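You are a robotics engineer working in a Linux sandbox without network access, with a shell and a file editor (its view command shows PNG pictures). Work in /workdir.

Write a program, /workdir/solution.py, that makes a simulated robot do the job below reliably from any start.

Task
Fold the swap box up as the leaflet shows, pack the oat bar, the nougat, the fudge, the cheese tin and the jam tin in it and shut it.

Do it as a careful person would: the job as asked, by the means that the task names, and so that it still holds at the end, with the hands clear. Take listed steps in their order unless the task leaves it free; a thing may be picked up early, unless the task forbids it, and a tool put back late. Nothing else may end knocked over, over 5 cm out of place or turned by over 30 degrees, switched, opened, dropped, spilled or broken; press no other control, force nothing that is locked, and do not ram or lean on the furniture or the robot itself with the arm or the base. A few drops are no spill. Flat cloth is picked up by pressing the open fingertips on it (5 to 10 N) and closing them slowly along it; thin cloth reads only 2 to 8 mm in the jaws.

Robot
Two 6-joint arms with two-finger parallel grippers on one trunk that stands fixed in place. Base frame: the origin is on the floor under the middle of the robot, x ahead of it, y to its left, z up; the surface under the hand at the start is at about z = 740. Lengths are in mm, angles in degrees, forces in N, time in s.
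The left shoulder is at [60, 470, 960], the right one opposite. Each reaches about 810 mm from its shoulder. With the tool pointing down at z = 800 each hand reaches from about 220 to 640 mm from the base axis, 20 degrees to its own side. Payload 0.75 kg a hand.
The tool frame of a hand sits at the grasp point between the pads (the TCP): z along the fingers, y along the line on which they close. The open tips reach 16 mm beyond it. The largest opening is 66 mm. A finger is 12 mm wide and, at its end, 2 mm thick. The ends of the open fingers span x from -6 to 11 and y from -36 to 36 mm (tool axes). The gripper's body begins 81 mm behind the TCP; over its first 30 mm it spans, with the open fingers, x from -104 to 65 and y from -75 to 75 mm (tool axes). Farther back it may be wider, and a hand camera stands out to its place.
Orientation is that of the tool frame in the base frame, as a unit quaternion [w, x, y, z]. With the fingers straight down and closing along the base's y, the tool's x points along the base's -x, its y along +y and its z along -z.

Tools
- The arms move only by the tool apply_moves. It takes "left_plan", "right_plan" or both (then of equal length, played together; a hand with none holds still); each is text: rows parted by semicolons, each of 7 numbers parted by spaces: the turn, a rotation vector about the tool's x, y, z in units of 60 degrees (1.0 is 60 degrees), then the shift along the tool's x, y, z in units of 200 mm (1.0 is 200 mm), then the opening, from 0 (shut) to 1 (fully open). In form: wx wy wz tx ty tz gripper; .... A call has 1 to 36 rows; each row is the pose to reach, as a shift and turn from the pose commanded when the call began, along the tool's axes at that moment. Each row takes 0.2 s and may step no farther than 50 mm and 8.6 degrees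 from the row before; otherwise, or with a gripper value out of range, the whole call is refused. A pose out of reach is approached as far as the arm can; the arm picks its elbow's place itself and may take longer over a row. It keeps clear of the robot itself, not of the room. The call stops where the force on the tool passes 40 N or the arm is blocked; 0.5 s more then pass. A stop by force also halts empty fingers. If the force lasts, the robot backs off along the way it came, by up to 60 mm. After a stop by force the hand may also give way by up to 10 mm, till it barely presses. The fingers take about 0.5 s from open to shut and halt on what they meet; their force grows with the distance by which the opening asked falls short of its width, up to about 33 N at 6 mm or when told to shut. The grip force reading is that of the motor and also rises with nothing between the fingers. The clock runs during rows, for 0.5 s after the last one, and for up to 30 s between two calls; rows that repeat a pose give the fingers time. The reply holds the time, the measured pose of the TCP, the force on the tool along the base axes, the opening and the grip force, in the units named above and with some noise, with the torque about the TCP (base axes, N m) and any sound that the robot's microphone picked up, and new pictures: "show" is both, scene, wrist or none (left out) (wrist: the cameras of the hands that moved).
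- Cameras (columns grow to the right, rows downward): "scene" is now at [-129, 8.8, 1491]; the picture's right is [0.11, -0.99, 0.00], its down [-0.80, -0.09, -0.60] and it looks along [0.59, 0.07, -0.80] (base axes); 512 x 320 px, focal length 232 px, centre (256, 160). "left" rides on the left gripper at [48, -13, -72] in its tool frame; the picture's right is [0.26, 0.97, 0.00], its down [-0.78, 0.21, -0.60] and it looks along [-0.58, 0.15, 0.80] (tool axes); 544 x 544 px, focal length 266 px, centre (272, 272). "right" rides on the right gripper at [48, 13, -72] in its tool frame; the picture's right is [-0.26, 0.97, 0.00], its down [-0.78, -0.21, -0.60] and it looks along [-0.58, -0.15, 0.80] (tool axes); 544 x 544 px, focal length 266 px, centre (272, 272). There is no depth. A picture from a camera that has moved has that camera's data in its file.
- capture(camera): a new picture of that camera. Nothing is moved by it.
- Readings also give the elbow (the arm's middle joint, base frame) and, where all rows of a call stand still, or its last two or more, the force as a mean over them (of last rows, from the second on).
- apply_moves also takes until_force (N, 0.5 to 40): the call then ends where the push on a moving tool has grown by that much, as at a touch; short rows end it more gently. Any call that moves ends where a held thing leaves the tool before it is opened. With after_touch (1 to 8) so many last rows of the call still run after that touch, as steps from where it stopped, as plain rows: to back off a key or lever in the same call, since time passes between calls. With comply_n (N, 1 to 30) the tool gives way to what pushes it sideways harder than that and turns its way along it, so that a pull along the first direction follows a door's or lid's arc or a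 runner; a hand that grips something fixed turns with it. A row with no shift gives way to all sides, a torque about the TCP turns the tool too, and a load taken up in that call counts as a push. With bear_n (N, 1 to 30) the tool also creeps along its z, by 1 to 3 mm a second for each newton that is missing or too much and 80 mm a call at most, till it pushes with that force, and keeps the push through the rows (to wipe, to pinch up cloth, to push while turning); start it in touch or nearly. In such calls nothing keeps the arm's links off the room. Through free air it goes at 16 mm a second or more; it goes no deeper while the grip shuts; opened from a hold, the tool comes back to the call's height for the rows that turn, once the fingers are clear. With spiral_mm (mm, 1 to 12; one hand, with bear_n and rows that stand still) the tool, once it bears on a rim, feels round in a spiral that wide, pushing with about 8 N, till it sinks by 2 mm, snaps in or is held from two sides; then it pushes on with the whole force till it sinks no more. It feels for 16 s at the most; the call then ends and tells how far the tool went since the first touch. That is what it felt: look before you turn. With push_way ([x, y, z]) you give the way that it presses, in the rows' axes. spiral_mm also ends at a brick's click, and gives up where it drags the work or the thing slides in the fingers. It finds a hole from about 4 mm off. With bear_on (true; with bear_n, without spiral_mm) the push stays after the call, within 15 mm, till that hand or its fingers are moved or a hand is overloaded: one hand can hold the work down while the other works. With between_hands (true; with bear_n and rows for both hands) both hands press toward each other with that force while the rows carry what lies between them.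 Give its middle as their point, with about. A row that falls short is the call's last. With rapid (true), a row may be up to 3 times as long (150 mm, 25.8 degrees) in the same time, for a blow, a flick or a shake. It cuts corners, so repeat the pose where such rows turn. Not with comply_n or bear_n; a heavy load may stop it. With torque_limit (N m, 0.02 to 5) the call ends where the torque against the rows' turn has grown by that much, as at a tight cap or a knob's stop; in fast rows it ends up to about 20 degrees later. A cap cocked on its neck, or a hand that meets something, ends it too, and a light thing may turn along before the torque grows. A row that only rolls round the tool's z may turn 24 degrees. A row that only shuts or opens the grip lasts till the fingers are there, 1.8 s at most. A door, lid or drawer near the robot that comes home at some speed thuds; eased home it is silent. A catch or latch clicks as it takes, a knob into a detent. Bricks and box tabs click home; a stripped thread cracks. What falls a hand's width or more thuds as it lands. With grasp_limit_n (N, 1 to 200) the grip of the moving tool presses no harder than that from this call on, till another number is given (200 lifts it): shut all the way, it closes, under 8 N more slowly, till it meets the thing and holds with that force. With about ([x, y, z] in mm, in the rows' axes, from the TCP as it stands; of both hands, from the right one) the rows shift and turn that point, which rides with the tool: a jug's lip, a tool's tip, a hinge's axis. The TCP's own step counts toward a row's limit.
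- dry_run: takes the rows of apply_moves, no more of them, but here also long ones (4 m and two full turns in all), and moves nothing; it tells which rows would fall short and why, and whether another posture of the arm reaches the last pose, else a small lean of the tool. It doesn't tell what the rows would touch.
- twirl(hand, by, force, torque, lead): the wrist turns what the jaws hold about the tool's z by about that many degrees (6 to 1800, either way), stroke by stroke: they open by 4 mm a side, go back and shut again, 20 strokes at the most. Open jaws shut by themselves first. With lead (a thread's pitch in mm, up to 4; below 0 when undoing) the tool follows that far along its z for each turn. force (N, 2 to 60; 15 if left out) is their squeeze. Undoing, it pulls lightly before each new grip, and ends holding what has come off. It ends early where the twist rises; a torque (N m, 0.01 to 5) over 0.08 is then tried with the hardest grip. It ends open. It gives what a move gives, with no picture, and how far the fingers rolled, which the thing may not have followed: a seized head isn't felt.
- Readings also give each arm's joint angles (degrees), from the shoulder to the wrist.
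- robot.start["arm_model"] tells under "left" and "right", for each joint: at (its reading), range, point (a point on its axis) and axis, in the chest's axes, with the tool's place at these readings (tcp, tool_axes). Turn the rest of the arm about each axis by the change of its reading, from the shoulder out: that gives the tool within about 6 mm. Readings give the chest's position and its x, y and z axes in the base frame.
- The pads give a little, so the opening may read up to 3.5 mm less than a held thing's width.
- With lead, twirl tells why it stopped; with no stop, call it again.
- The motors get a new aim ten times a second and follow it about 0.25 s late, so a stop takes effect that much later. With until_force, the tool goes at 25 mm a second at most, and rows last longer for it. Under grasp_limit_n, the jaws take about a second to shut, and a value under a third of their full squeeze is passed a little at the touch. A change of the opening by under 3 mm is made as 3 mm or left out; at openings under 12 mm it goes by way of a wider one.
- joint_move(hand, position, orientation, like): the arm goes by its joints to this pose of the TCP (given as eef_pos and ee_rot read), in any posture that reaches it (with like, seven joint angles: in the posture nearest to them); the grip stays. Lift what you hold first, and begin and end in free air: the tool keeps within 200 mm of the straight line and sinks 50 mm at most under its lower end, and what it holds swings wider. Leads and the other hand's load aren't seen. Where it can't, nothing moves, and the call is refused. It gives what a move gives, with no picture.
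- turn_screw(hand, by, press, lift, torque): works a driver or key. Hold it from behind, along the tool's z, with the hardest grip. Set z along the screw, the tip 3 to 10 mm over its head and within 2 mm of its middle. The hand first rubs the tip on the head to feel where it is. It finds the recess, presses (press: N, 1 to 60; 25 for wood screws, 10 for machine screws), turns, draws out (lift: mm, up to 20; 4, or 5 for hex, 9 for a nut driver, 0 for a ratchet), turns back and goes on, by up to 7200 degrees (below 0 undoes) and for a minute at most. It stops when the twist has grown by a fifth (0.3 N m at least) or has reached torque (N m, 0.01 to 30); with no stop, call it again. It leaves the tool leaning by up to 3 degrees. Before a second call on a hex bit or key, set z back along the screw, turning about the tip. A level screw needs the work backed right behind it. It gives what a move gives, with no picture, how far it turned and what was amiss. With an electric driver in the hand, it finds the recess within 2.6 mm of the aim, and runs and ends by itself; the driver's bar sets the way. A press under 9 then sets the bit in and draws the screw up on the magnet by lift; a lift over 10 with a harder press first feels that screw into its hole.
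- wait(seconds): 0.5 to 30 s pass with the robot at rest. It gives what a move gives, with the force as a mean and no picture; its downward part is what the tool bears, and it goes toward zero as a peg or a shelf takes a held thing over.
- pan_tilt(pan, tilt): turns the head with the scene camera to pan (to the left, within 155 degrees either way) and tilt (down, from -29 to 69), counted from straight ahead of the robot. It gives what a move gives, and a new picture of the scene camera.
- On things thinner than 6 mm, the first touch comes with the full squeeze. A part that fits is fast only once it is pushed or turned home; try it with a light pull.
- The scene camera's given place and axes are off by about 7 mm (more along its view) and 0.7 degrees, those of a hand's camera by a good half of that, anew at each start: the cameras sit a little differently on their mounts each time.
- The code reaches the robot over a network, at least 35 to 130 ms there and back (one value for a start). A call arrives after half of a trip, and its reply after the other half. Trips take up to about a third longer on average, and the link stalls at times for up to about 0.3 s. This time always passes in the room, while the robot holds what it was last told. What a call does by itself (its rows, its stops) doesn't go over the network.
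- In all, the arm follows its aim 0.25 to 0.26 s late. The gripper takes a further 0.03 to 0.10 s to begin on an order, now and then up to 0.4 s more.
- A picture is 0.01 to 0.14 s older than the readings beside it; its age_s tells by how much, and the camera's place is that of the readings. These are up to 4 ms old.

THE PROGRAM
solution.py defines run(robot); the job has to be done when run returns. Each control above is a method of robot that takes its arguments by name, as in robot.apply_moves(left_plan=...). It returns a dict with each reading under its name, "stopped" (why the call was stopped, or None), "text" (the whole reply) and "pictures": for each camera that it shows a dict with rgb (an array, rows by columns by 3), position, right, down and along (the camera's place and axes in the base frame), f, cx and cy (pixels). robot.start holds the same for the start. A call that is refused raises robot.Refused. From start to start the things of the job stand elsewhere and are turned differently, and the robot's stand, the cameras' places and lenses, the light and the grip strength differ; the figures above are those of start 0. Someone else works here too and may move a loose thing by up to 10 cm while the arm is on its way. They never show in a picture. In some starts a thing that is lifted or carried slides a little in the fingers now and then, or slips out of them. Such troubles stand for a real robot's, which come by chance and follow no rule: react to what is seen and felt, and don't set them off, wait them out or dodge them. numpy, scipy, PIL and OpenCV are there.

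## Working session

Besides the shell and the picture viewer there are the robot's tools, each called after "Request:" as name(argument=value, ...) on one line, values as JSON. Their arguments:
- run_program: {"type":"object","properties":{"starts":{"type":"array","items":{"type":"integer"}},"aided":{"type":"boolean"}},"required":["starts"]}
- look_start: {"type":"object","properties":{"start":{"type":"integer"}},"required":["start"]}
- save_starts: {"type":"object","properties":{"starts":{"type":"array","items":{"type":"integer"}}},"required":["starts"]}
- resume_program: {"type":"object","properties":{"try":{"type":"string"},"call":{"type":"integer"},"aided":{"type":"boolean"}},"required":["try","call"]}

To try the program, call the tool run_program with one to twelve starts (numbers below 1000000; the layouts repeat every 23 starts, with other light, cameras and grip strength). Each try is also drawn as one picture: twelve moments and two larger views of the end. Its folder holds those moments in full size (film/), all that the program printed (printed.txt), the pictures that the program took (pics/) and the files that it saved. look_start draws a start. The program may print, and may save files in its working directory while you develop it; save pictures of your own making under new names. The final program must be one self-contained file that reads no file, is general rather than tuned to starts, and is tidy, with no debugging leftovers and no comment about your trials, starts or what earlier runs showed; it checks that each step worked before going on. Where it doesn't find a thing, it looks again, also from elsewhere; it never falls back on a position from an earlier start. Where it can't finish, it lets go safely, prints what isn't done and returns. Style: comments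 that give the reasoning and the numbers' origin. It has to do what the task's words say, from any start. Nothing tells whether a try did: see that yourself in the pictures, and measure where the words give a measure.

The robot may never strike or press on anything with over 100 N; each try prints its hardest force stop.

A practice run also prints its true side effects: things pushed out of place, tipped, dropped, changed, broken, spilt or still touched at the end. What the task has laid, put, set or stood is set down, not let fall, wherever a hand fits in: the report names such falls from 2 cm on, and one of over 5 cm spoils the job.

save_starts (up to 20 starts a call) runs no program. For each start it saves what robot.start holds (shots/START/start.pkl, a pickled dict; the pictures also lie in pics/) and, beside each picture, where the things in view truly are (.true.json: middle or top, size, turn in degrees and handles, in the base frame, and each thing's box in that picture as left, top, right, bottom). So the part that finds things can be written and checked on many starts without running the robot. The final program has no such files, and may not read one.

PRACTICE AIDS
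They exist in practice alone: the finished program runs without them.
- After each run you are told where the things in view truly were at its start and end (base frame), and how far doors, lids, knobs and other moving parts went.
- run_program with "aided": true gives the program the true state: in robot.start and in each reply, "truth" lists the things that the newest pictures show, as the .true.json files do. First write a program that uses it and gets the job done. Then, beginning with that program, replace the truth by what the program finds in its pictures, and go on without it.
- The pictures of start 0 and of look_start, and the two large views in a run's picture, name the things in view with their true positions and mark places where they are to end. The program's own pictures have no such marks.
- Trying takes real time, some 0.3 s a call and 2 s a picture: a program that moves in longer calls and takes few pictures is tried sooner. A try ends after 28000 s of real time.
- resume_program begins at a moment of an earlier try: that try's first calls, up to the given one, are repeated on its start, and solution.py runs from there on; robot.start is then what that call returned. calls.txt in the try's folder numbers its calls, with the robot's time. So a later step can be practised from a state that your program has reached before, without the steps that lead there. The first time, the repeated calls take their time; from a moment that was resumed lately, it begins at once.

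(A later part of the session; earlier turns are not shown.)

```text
truly, at the start (base frame, mm): swap box middle [414.0, 42.0, 741.0], turned 32.0 degrees; oat bar middle [308.0, -204.0, 749.0], turned -101.0 degrees; swap box inside top [413.0, 43.0, 743.0], turned 32.0 degrees; nougat middle [450.0, -224.0, 749.0], turned -92.0 degrees; fudge middle [531.0, -226.0, 748.0], turned -80.0 degrees; cheese tin middle [337.0, -312.0, 749.0], turned -101.0 degrees; jam tin middle [480.0, -319.0, 749.0], turned -40.0 degrees; swap box left side middle [308.0, -25.0, 741.0], turned to 0.0 degrees (shut 90.0, open 0.0); swap box left back ear middle [246.0, 73.0, 741.0], turned to 0.0 degrees (shut 90.0, open 0.0); swap box back wall middle [352.0, 140.0, 741.0], turned to -0.0 degrees (shut 90.0, open 0.0); swap box left front ear middle [370.0, -125.0, 741.0], turned to -0.0 degrees (shut 90.0, open 0.0); swap box front wall middle [476.0, -57.0, 741.0], turned to -0.0 degrees (shut 90.0, open 0.0); swap box wall top middle [491.0, -80.0, 741.0], turned to -0.0 degrees (shut 90.0, open 0.0); napkin middle [489.0, -580.0, 758.0], its own corners [[439.0, -492.0, 746.0], [400.0, -663.0, 746.0], [579.0, -679.0, 754.0], [580.0, -508.0, 746.0]], 34% lying open; wooden tray middle [490.0, -580.0, 755.0], turned -90.0 degrees; swap box inner wall middle [506.0, -103.0, 741.0], turned to -0.0 degrees (shut 90.0, open 0.0)
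truly, at the end (base frame, mm): swap box middle [414.0, 42.0, 741.0], turned 32.0 degrees; oat bar middle [308.0, -204.0, 749.0], turned -101.0 degrees; swap box inside top [413.0, 43.0, 743.0], turned 32.0 degrees; nougat middle [450.0, -224.0, 749.0], turned -92.0 degrees; fudge middle [531.0, -226.0, 748.0], turned -80.0 degrees; cheese tin middle [337.0, -312.0, 749.0], turned -101.0 degrees; jam tin middle [480.0, -319.0, 749.0], turned -40.0 degrees; swap box left front ear middle [370.0, -125.0, 741.0], turned to -0.0 degrees (shut 90.0, open 0.0); swap box inner wall middle [506.0, -103.0, 741.0], turned to -0.0 degrees (shut 90.0, open 0.0); swap box wall top middle [491.0, -80.0, 741.0], turned to -0.0 degrees (shut 90.0, open 0.0); swap box left side middle [308.0, -25.0, 741.0], turned to 0.0 degrees (shut 90.0, open 0.0); swap box front wall middle [476.0, -57.0, 741.0], turned to -0.0 degrees (shut 90.0, open 0.0); swap box left back ear middle [246.0, 73.0, 741.0], turned to 0.0 degrees (shut 90.0, open 0.0); swap box back wall middle [352.0, 140.0, 741.0], turned to -0.0 degrees (shut 90.0, open 0.0); swap box right side middle [521.0, 109.0, 741.0], turned to 0.0 degrees (shut 90.0, open 0.0); swap box right back ear middle [459.0, 207.0, 741.0], turned to 0.0 degrees (shut 90.0, open 0.0)
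truly, parts that move: swap box left side turns from 90 (shut) to 0 (open) degrees: 0 at the start, 0 to 0 on the way, 0 at the end; swap box left back ear turns from 90 (shut) to 0 (open) degrees: 0 at the start, 0 to 0 on the way, 0 at the end; swap box back wall turns from 90 (shut) to 0 (open) degrees: -0 at the start, -0 to -0 on the way, -0 at the end; swap box left front ear turns from 90 (shut) to 0 (open) degrees: -0 at the start, -0 to -0 on the way, -0 at the end; swap box front wall turns from 90 (shut) to 0 (open) degrees: -0 at the start, -0 to -0 on the way, -0 at the end; swap box wall top turns from 90 (shut) to 0 (open) degrees: -0 at the start, -0 to -0 on the way, -0 at the end; swap box inner wall turns from 90 (shut) to 0 (open) degrees: -0 at the start, -0 to -0 on the way, -0 at the end; swap box right side turns from 90 (shut) to 0 (open) degrees: 0 at the start, 0 to 0 on the way, 0 at the end
Backing off: a pose is out of reach
Backing off: a pose is out of reach
Backing off: a pose is out of reach
Backing off: a pose is out of reach
Backing off: a pose is out of reach
Backing off: a pose is out of reach
Backing off: a pose is out of reach
Backing off: a pose is out of reach
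Not done: finding the blank, right side, left side, left back ear, left front ear, right back ear, right front ear, front wall, inner wall, back wall, right wing, left wing, flap, packing the oat bar, packing the nougat, packing the fudge, packing the cheese tin, packing the jam tin, shutting the lid
The left hand stays where it is: a pose is out of reach

start 65: the program ran to its end; ended at 1379 s after 861 calls; force stops 0; side effects: none; picture: runs/088_start65/film.png
truly, at the start (base frame, mm): swap box middle [399.0, 43.0, 741.0], turned -6.0 degrees; oat bar middle [251.0, -218.0, 749.0], turned -101.0 degrees; swap box inside top [399.0, 45.0, 743.0], turned -6.0 degrees; nougat middle [337.0, -236.0, 749.0], turned -87.0 degrees; fudge middle [445.0, -271.0, 748.0], turned -67.0 degrees; cheese tin middle [318.0, -361.0, 749.0], turned -91.0 degrees; jam tin middle [529.0, -291.0, 749.0], turned -75.0 degrees; swap box left side middle [274.0, 56.0, 741.0], turned to 0.0 degrees (shut 90.0, open 0.0); swap box front wall middle [388.0, -72.0, 741.0], turned to -0.0 degrees (shut 90.0, open 0.0); swap box left front ear middle [262.0, -61.0, 741.0], turned to -0.0 degrees (shut 90.0, open 0.0); swap box wall top middle [385.0, -100.0, 741.0], turned to -0.0 degrees (shut 90.0, open 0.0); swap box back wall middle [410.0, 159.0, 741.0], turned to -0.0 degrees (shut 90.0, open 0.0); swap box left back ear middle [285.0, 171.0, 741.0], turned to 0.0 degrees (shut 90.0, open 0.0); swap box inner wall middle [383.0, -127.0, 741.0], turned to 0.0 degrees (shut 90.0, open 0.0); napkin middle [439.0, -580.0, 758.0], its own corners [[389.0, -492.0, 746.0], [350.0, -663.0, 746.0], [529.0, -679.0, 754.0], [530.0, -508.0, 746.0]], 34% lying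 open; swap box right side middle [525.0, 31.0, 741.0], turned to 0.0 degrees (shut 90.0, open 0.0)
truly, at the end (base frame, mm): swap box middle [335.0, 49.0, 741.0], turned 2.0 degrees; oat bar middle [276.0, 81.0, 752.0], turned -88.0 degrees; swap box inside top [335.0, 51.0, 743.0], turned 2.0 degrees; nougat middle [386.0, 87.0, 752.0], turned -88.0 degrees; fudge middle [331.0, 95.0, 751.0], turned -87.0 degrees; cheese tin middle [289.0, 5.0, 752.0], turned -89.0 degrees; jam tin middle [383.0, 9.0, 752.0], turned -73.0 degrees; swap box wall top middle [339.0, -39.0, 791.0], turned to 82.5 degrees (shut 90.0, open 0.0); swap box front wall middle [339.0, -42.0, 766.0], turned to 89.5 degrees (shut 90.0, open 0.0); swap box inner wall middle [339.0, -35.0, 767.0], turned to 96.6 degrees (shut 90.0, open 0.0); swap box lid flap middle [338.0, -31.0, 764.0], turned to 85.2 degrees (shut 90.0, open 0.0); swap box lid middle [335.0, 56.0, 787.0], turned to 94.6 degrees (shut 90.0, open 0.0); swap box right side middle [437.0, 53.0, 766.0], turned to 90.0 degrees (shut 90.0, open 0.0); swap box right lid wing middle [430.0, 58.0, 768.0], turned to 95.3 degrees (shut 90.0, open 0.0); swap box left side middle [234.0, 45.0, 766.0], turned to 91.2 degrees (shut 90.0, open 0.0); swap box left lid wing middle [240.0, 50.0, 768.0], turned to 95.9 degrees (shut 90.0, open 0.0)
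truly, parts that move: swap box left side turns from 90 (shut) to 0 (open) degrees: 0 at the start, 0 to 161.4 on the way, 91.2 at the end; swap box front wall turns from 90 (shut) to 0 (open) degrees: -0 at the start, -0.5 to 91 on the way, 89.5 at the end; swap box left front ear turns from 90 (shut) to 0 (open) degrees: -0 at the start, -78.9 to 172 on the way, 89.6 at the end; swap box wall top turns from 90 (shut) to 0 (open) degrees: -0 at the start, -0.5 to 98 on the way, 82.5 at the end; swap box back wall turns from 90 (shut) to 0 (open) degrees: -0 at the start, -2.4 to 90.6 on the way, 87.6 at the end; swap box left back ear turns from 90 (shut) to 0 (open) degrees: 0 at the start, -78.8 to 172 on the way, 89.5 at the end; swap box inner wall turns from 90 (shut) to 0 (open) degrees: 0 at the start, -0.1 to 110.9 on the way, 96.6 at the end; swap box right side turns from 90 (shut) to 0 (open) degrees: 0 at the start, 0 to 159.5 on the way, 90 at the end
The box is folded, packed and shut.

start 20: the program ran to its end; ended at 1423 s after 878 calls; force stops 0; side effects: none; picture: runs/088_start20/film.png
truly, at the start (base frame, mm): swap box middle [380.0, 80.0, 741.0], turned 28.0 degrees; oat bar middle [292.0, -197.0, 749.0], turned -87.0 degrees; swap box inside top [379.0, 82.0, 743.0], turned 28.0 degrees; nougat middle [368.0, -214.0, 749.0], turned -74.0 degrees; fudge middle [462.0, -203.0, 748.0], turned -67.0 degrees; cheese tin middle [335.0, -359.0, 749.0], turned -84.0 degrees; jam tin middle [431.0, -321.0, 749.0], turned -80.0 degrees; swap box left side middle [268.0, 21.0, 741.0], turned to 0.0 degrees (shut 90.0, open 0.0); swap box front wall middle [434.0, -22.0, 741.0], turned to -0.0 degrees (shut 90.0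, open 0.0); swap box left front ear middle [323.0, -82.0, 741.0], turned to -0.0 degrees (shut 90.0, open 0.0); swap box wall top middle [447.0, -47.0, 741.0], turned to -0.0 degrees (shut 90.0, open 0.0); swap box back wall middle [326.0, 183.0, 741.0], turned to -0.0 degrees (shut 90.0, open 0.0); swap box left back ear middle [214.0, 124.0, 741.0], turned to 0.0 degrees (shut 90.0, open 0.0); swap box inner wall middle [460.0, -71.0, 741.0], turned to -0.0 degrees (shut 90.0, open 0.0); swap box right side middle [491.0, 139.0, 741.0], turned to 0.0 degrees (shut 90.0, open 0.0); swap box right front ear middle [546.0, 35.0, 741.0], turned to -0.0 degrees (shut 90.0, open 0.0)
truly, at the end (base frame, mm): swap box middle [345.0, 45.0, 741.0], turned 3.0 degrees; oat bar middle [287.0, 77.0, 752.0], turned -89.0 degrees; swap box inside top [344.0, 47.0, 743.0], turned 3.0 degrees; nougat middle [398.0, 80.0, 752.0], turned -88.0 degrees; fudge middle [340.0, 88.0, 751.0], turned -88.0 degrees; cheese tin middle [296.0, 3.0, 752.0], turned -81.0 degrees; jam tin middle [391.0, 4.0, 752.0], turned -78.0 degrees; swap box wall top middle [349.0, -43.0, 791.0], turned to 82.9 degrees (shut 90.0, open 0.0); swap box front wall middle [349.0, -47.0, 766.0], turned to 89.5 degrees (shut 90.0, open 0.0); swap box inner wall middle [349.0, -40.0, 767.0], turned to 96.2 degrees (shut 90.0, open 0.0); swap box lid flap middle [348.0, -35.0, 764.0], turned to 85.3 degrees (shut 90.0, open 0.0); swap box lid middle [344.0, 52.0, 787.0], turned to 94.5 degrees (shut 90.0, open 0.0); swap box right side middle [446.0, 50.0, 766.0], turned to 89.7 degrees (shut 90.0, open 0.0); swap box right lid wing middle [439.0, 54.0, 768.0], turned to 95.3 degrees (shut 90.0, open 0.0);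 swap box left side middle [243.0, 40.0, 766.0], turned to 89.7 degrees (shut 90.0, open 0.0); swap box left lid wing middle [249.0, 45.0, 768.0], turned to 93.9 degrees (shut 90.0, open 0.0)
truly, parts that move: swap box left side turns from 90 (shut) to 0 (open) degrees: 0 at the start, 0 to 159.8 on the way, 89.7 at the end; swap box front wall turns from 90 (shut) to 0 (open) degrees: -0 at the start, -0.2 to 92 on the way, 89.5 at the end; swap box left front ear turns from 90 (shut) to 0 (open) degrees: -0 at the start, -74.4 to 172 on the way, 89.6 at the end; swap box wall top turns from 90 (shut) to 0 (open) degrees: -0 at the start, -0.2 to 97.4 on the way, 82.9 at the end; swap box back wall turns from 90 (shut) to 0 (open) degrees: -0 at the start, -2.3 to 90.6 on the way, 87.7 at the end; swap box left back ear turns from 90 (shut) to 0 (open) degrees: 0 at the start, -74.4 to 172 on the way, 90.5 at the end; swap box inner wall turns from 90 (shut) to 0 (open) degrees: -0 at the start, -0 to 110.3 on the way, 96.2 at the end; swap box right side turns from 90 (shut) to 0 (open) degrees: 0 at the start, 0 to 160 on the way, 89.7 at the end
The box is folded, packed and shut.

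start 21: the program ran to its end; ended at 1322 s after 869 calls; force stops 0; side effects: rig camera tipped; rig camera was pushed out of place; picture: runs/088_start21/film.png
truly, at the start (base frame, mm): swap box middle [417.0, 109.0, 741.0], turned 15.0 degrees; oat bar middle [287.0, -239.0, 749.0], turned -99.0 degrees; swap box inside top [416.0, 110.0, 743.0], turned 15.0 degrees; nougat middle [393.0, -229.0, 749.0], turned -107.0 degrees; fudge middle [480.0, -195.0, 748.0], turned -115.0 degrees; cheese tin middle [335.0, -351.0, 749.0], turned -96.0 degrees; jam tin middle [507.0, -309.0, 749.0], turned -88.0 degrees; swap box left side middle [295.0, 75.0, 741.0], turned to 0.0 degrees (shut 90.0, open 0.0); swap box left front ear middle [327.0, -38.0, 741.0], turned to -0.0 degrees (shut 90.0, open 0.0); swap box front wall middle [448.0, -3.0, 741.0], turned to -0.0 degrees (shut 90.0, open 0.0); swap box wall top middle [455.0, -30.0, 741.0], turned to -0.0 degrees (shut 90.0, open 0.0); swap box left back ear middle [264.0, 187.0, 741.0], turned to 0.0 degrees (shut 90.0, open 0.0); swap box inner wall middle [463.0, -57.0, 741.0], turned to 0.0 degrees (shut 90.0, open 0.0); swap box back wall middle [386.0, 221.0, 741.0], turned to -0.0 degrees (shut 90.0, open 0.0); napkin middle [439.0, -580.0, 758.0], its own corners [[389.0, -492.0, 746.0], [350.0, -663.0, 746.0], [529.0, -679.0, 754.0], [530.0, -508.0, 746.0]], 34% lying open; wooden tray middle [440.0, -580.0, 755.0], turned -90.0 degrees
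truly, at the end (base frame, mm): swap box middle [341.0, 45.0, 741.0], turned 3.0 degrees; oat bar middle [284.0, 77.0, 752.0], turned -88.0 degrees; swap box inside top [341.0, 47.0, 743.0], turned 3.0 degrees; nougat middle [396.0, 84.0, 752.0], turned -87.0 degrees; fudge middle [341.0, 88.0, 751.0], turned -87.0 degrees; cheese tin middle [299.0, 2.0, 752.0], turned -93.0 degrees; jam tin middle [387.0, 4.0, 752.0], turned -85.0 degrees; swap box wall top middle [345.0, -43.0, 791.0], turned to 82.2 degrees (shut 90.0, open 0.0); swap box front wall middle [346.0, -47.0, 766.0], turned to 89.5 degrees (shut 90.0, open 0.0); swap box inner wall middle [345.0, -40.0, 767.0], turned to 96.9 degrees (shut 90.0, open 0.0); swap box lid flap middle [345.0, -35.0, 764.0], turned to 85.2 degrees (shut 90.0, open 0.0); swap box lid middle [341.0, 52.0, 787.0], turned to 94.6 degrees (shut 90.0, open 0.0); swap box right side middle [443.0, 50.0, 766.0], turned to 89.6 degrees (shut 90.0, open 0.0); swap box right lid wing middle [436.0, 54.0, 768.0], turned to 95.4 degrees (shut 90.0, open 0.0); swap box left side middle [240.0, 40.0, 766.0], turned to 89.6 degrees (shut 90.0, open 0.0); swap box left lid wing middle [246.0, 45.0, 768.0], turned to 95.4 degrees (shut 90.0, open 0.0)
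truly, parts that move: swap box left side turns from 90 (shut) to 0 (open) degrees: 0 at the start, 0 to 159.8 on the way, 89.6 at the end; swap box left front ear turns from 90 (shut) to 0 (open) degrees: -0 at the start, -74.3 to 172.1 on the way, 89.6 at the end; swap box front wall turns from 90 (shut) to 0 (open) degrees: -0 at the start, -1.9 to 92.1 on the way, 89.5 at the end; swap box wall top turns from 90 (shut) to 0 (open) degrees: -0 at the start, -0.8 to 97 on the way, 82.2 at the end; swap box left back ear turns from 90 (shut) to 0 (open) degrees: 0 at the start, -74.3 to 172 on the way, 89.5 at the end; swap box inner wall turns from 90 (shut) to 0 (open) degrees: 0 at the start, -0.5 to 111.2 on the way, 96.9 at the end; swap box back wall turns from 90 (shut) to 0 (open) degrees: -0 at the start, -2.4 to 90.6 on the way, 87.6 at the end; swap box right front ear turns from 90 (shut) to 0 (open) degrees: -0 at the start, -75.3 to 172 on the way, 89.6 at the end
The box is folded, packed and shut.

start 22: the program ran to its end; ended at 1154 s after 741 calls; force stops 0; side effects: none; picture: runs/088_start22/film.png
truly, at the start (base frame, mm): swap box middle [413.0, 82.0, 741.0], turned 21.0 degrees; oat bar middle [345.0, -227.0, 749.0], turned -54.0 degrees; swap box inside top [412.0, 84.0, 743.0], turned 21.0 degrees; nougat middle [439.0, -201.0, 749.0], turned -94.0 degrees; fudge middle [516.0, -241.0, 748.0], turned -107.0 degrees; cheese tin middle [433.0, -344.0, 749.0], turned -86.0 degrees; jam tin middle [514.0, -334.0, 749.0], turned -45.0 degrees; swap box left side middle [295.0, 36.0, 741.0], turned to 0.0 degrees (shut 90.0, open 0.0); swap box left front ear middle [338.0, -73.0, 741.0], turned to -0.0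 degrees (shut 90.0, open 0.0); swap box left back ear middle [253.0, 144.0, 741.0], turned to 0.0 degrees (shut 90.0, open 0.0); swap box front wall middle [455.0, -26.0, 741.0], turned to -0.0 degrees (shut 90.0, open 0.0); swap box back wall middle [370.0, 191.0, 741.0], turned to -0.0 degrees (shut 90.0, open 0.0); swap box wall top middle [465.0, -52.0, 741.0], turned to -0.0 degrees (shut 90.0, open 0.0); swap box inner wall middle [475.0, -77.0, 741.0], turned to -0.0 degrees (shut 90.0, open 0.0); napkin middle [489.0, -580.0, 758.0], its own corners [[439.0, -492.0, 746.0], [400.0, -663.0, 746.0], [579.0, -679.0, 754.0], [580.0, -508.0, 746.0]], 34% lying open; wooden tray middle [490.0, -580.0, 755.0], turned -90.0 degrees
truly, at the end (base frame, mm): swap box middle [405.0, 42.0, 741.0], turned 2.0 degrees; oat bar middle [345.0, -227.0, 749.0], turned -54.0 degrees; swap box inside top [405.0, 44.0, 743.0], turned 2.0 degrees; nougat middle [439.0, -201.0, 749.0], turned -94.0 degrees; fudge middle [516.0, -241.0, 748.0], turned -107.0 degrees; cheese tin middle [433.0, -344.0, 749.0], turned -86.0 degrees; jam tin middle [514.0, -334.0, 749.0], turned -45.0 degrees; swap box wall top middle [407.0, -46.0, 791.0], turned to 81.9 degrees (shut 90.0, open 0.0); swap box lid flap middle [396.0, 358.0, 833.0], turned to -7.0 degrees (shut 90.0, open 0.0); swap box front wall middle [407.0, -49.0, 766.0], turned to 89.5 degrees (shut 90.0, open 0.0); swap box inner wall middle [407.0, -42.0, 767.0], turned to 97.2 degrees (shut 90.0, open 0.0); swap box lid middle [398.0, 259.0, 795.0], turned to -2.1 degrees (shut 90.0, open 0.0); swap box right lid wing middle [495.0, 257.0, 814.0], turned to 90.5 degrees (shut 90.0, open 0.0); swap box left lid wing middle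 [282.0, 258.0, 796.0], turned to -0.2 degrees (shut 90.0, open 0.0); swap box left side middle [303.0, 40.0, 766.0], turned to 90.1 degrees (shut 90.0, open 0.0); swap box right side middle [506.0, 45.0, 766.0], turned to 90.1 degrees (shut 90.0, open 0.0)
truly, parts that move: swap box left side turns from 90 (shut) to 0 (open) degrees: 0 at the start, 0 to 161.4 on the way, 90.1 at the end; swap box left front ear turns from 90 (shut) to 0 (open) degrees: -0 at the start, -78.8 to 172 on the way, 89.6 at the end; swap box left back ear turns from 90 (shut) to 0 (open) degrees: 0 at the start, -78.8 to 172 on the way, 89.5 at the end; swap box front wall turns from 90 (shut) to 0 (open) degrees: -0 at the start, -2.3 to 90.6 on the way, 89.5 at the end; swap box back wall turns from 90 (shut) to 0 (open) degrees: -0 at the start, -6.9 to 34.7 on the way, 24.4 at the end; swap box wall top turns from 90 (shut) to 0 (open) degrees: -0 at the start, -0.3 to 97.6 on the way, 81.9 at the end; swap box inner wall turns from 90 (shut) to 0 (open) degrees: -0 at the start, -0 to 109.5 on the way, 97.2 at the end; swap box right front ear turns from 90 (shut) to 0 (open) degrees: -0 at the start, -78.8 to 172 on the way, 89.6 at the end
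Backing off: a pose is out of reach
Backing off: a pose is out of reach
Backing off: a pose is out of reach
Backing off: a pose is out of reach
Backing off: a pose is out of reach
Backing off: a pose is out of reach
Not done: right wing, left wing, flap, packing the oat bar, packing the nougat, packing the fudge, packing the cheese tin, packing the jam tin, shutting the lid
```

```bash
cd /workdir; ls runs/088_start59 runs/088_start59/pics runs/088_start49/film; cat runs/088_start59/calls.txt | head -20; cat runs/088_start59/printed.txt | head -3; ls runs/088_start49/pics | wc -l; ls runs/088_start49/pics | tail -5
```

```text
runs/088_start49/film:
00_0s.png
01_98s.png
02_213s.png
03_399s.png
04_487s.png
05_665s.png
06_809s.png
07_893s.png
08_964s.png
09_1038s.png
10_1197s.png
11_1326s.png

runs/088_start59:
calls.txt
film
film.png
pics
printed.txt
solution.py

runs/088_start59/pics:
000_left.json
000_left.png
000_right.json
000_right.png
000_scene.json
000_scene.png
001_scene.json
001_scene.png
003_scene.json
003_scene.png
005_scene.json
005_scene.png
007_scene.json
007_scene.png
009_scene.json
009_scene.png
011_scene.json
011_scene.png
013_scene.json
013_scene.png
015_scene.json
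015_scene.png
1 1.2 s pan_tilt
2 3.1 s apply_moves
3 4.2 s pan_tilt
4 5.0 s apply_moves
5 6.2 s pan_tilt
6 7.0 s apply_moves
7 8.1 s pan_tilt
8 9.0 s apply_moves
9 10.1 s pan_tilt
10 10.9 s apply_moves
11 12.1 s pan_tilt
12 12.9 s apply_moves
13 14.0 s pan_tilt
14 14.9 s apply_moves
15 16.0 s pan_tilt
16 16.9 s apply_moves
17 17.7 s apply_moves
Backing off: a pose is out of reach
Backing off: a pose is out of reach
Backing off: a pose is out of reach
344
844_right.png
891_scene.json
891_scene.png
892_right.json
892_right.png
```

Request:
save_starts(starts=[59])

```text
shots/59: start.pkl, pics/000_scene.true.json, pics/000_right.true.json, pics/000_left.true.json
```

View /workdir/runs/088_start49/film.png

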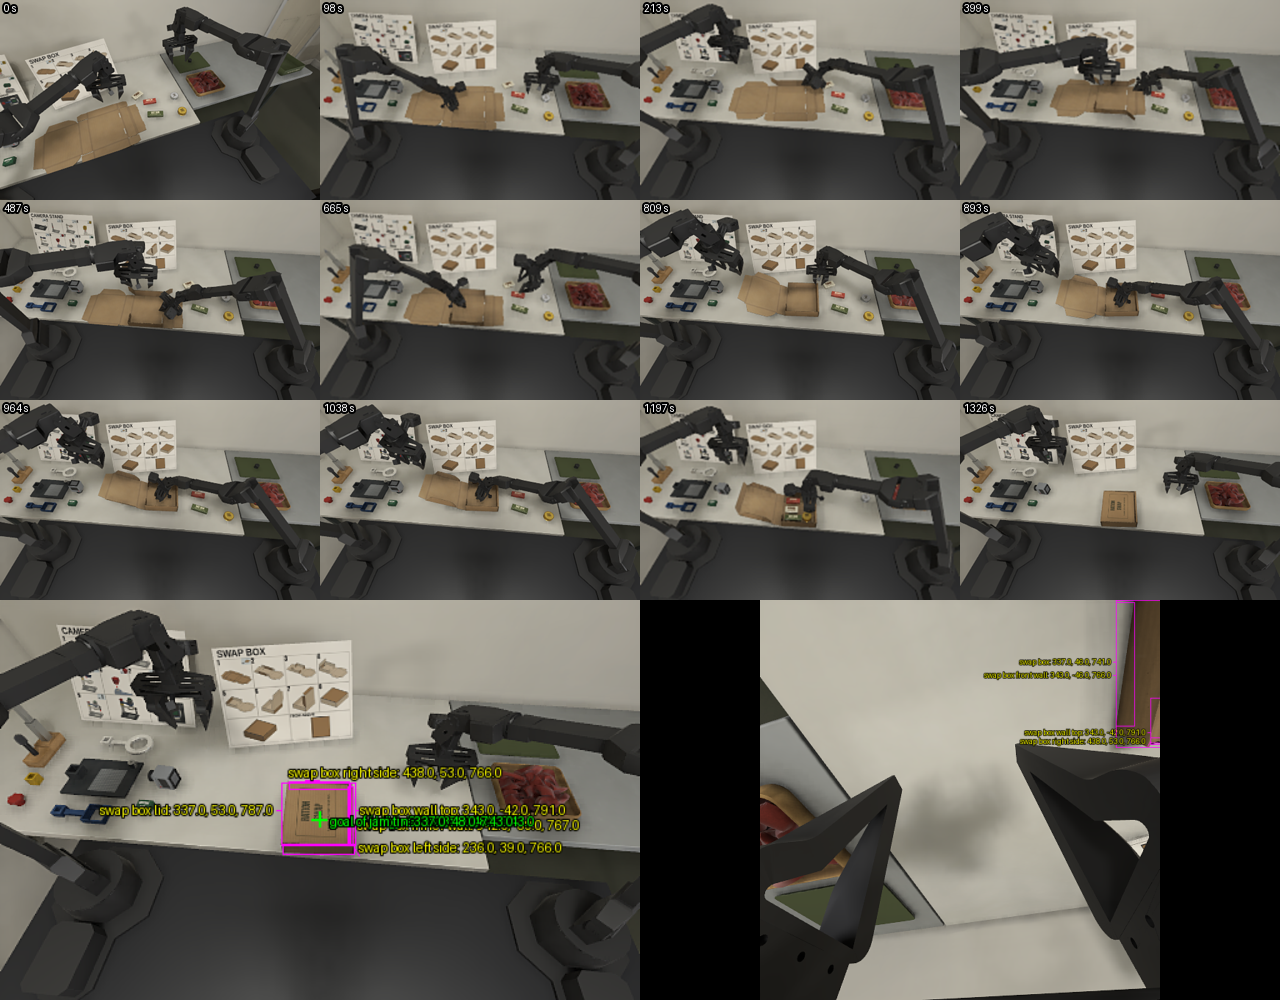

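```bash
cd /workdir; ls; wc -l src/*.py; cat build.sh
```

```text
__pycache__
arm.py
build.sh
chain.py
cm.sh
cn.py
ctl.py
ed.py
ev.py
ev2.py
eye.py
fake.py
fake2.py
final.py
fit.py
fs.py
full.py
geo.py
hist.py
it0.py
it1.py
it2.py
job.py
lg.sh
lib.py
lidchain.py
lidh.py
mode.txt
model.py
mont.py
old
opt.py
pics
resume.txt
rl.py
runs
shots
sm.sh
sn.py
sn_old.py
solution.py
src
start0
th.py
th2.py
th3.py
tm.py
tv.py
tv2.py
v088.py
vis.py
vl.py
   101 src/dev.py
   446 src/p1.py
   579 src/p2.py
   325 src/p3.py
   707 src/p4.py
  2158 total
#!/bin/bash
# build.sh dev|final
cd /workdir; cat src/p[1-4].py > final.py
if [ "$1" = final ]; then cp final.py solution.py; else (cat final.py; echo "import sys; sys.path.insert(0,'/workdir')"; cat src/dev.py) > solution.py; fi
```

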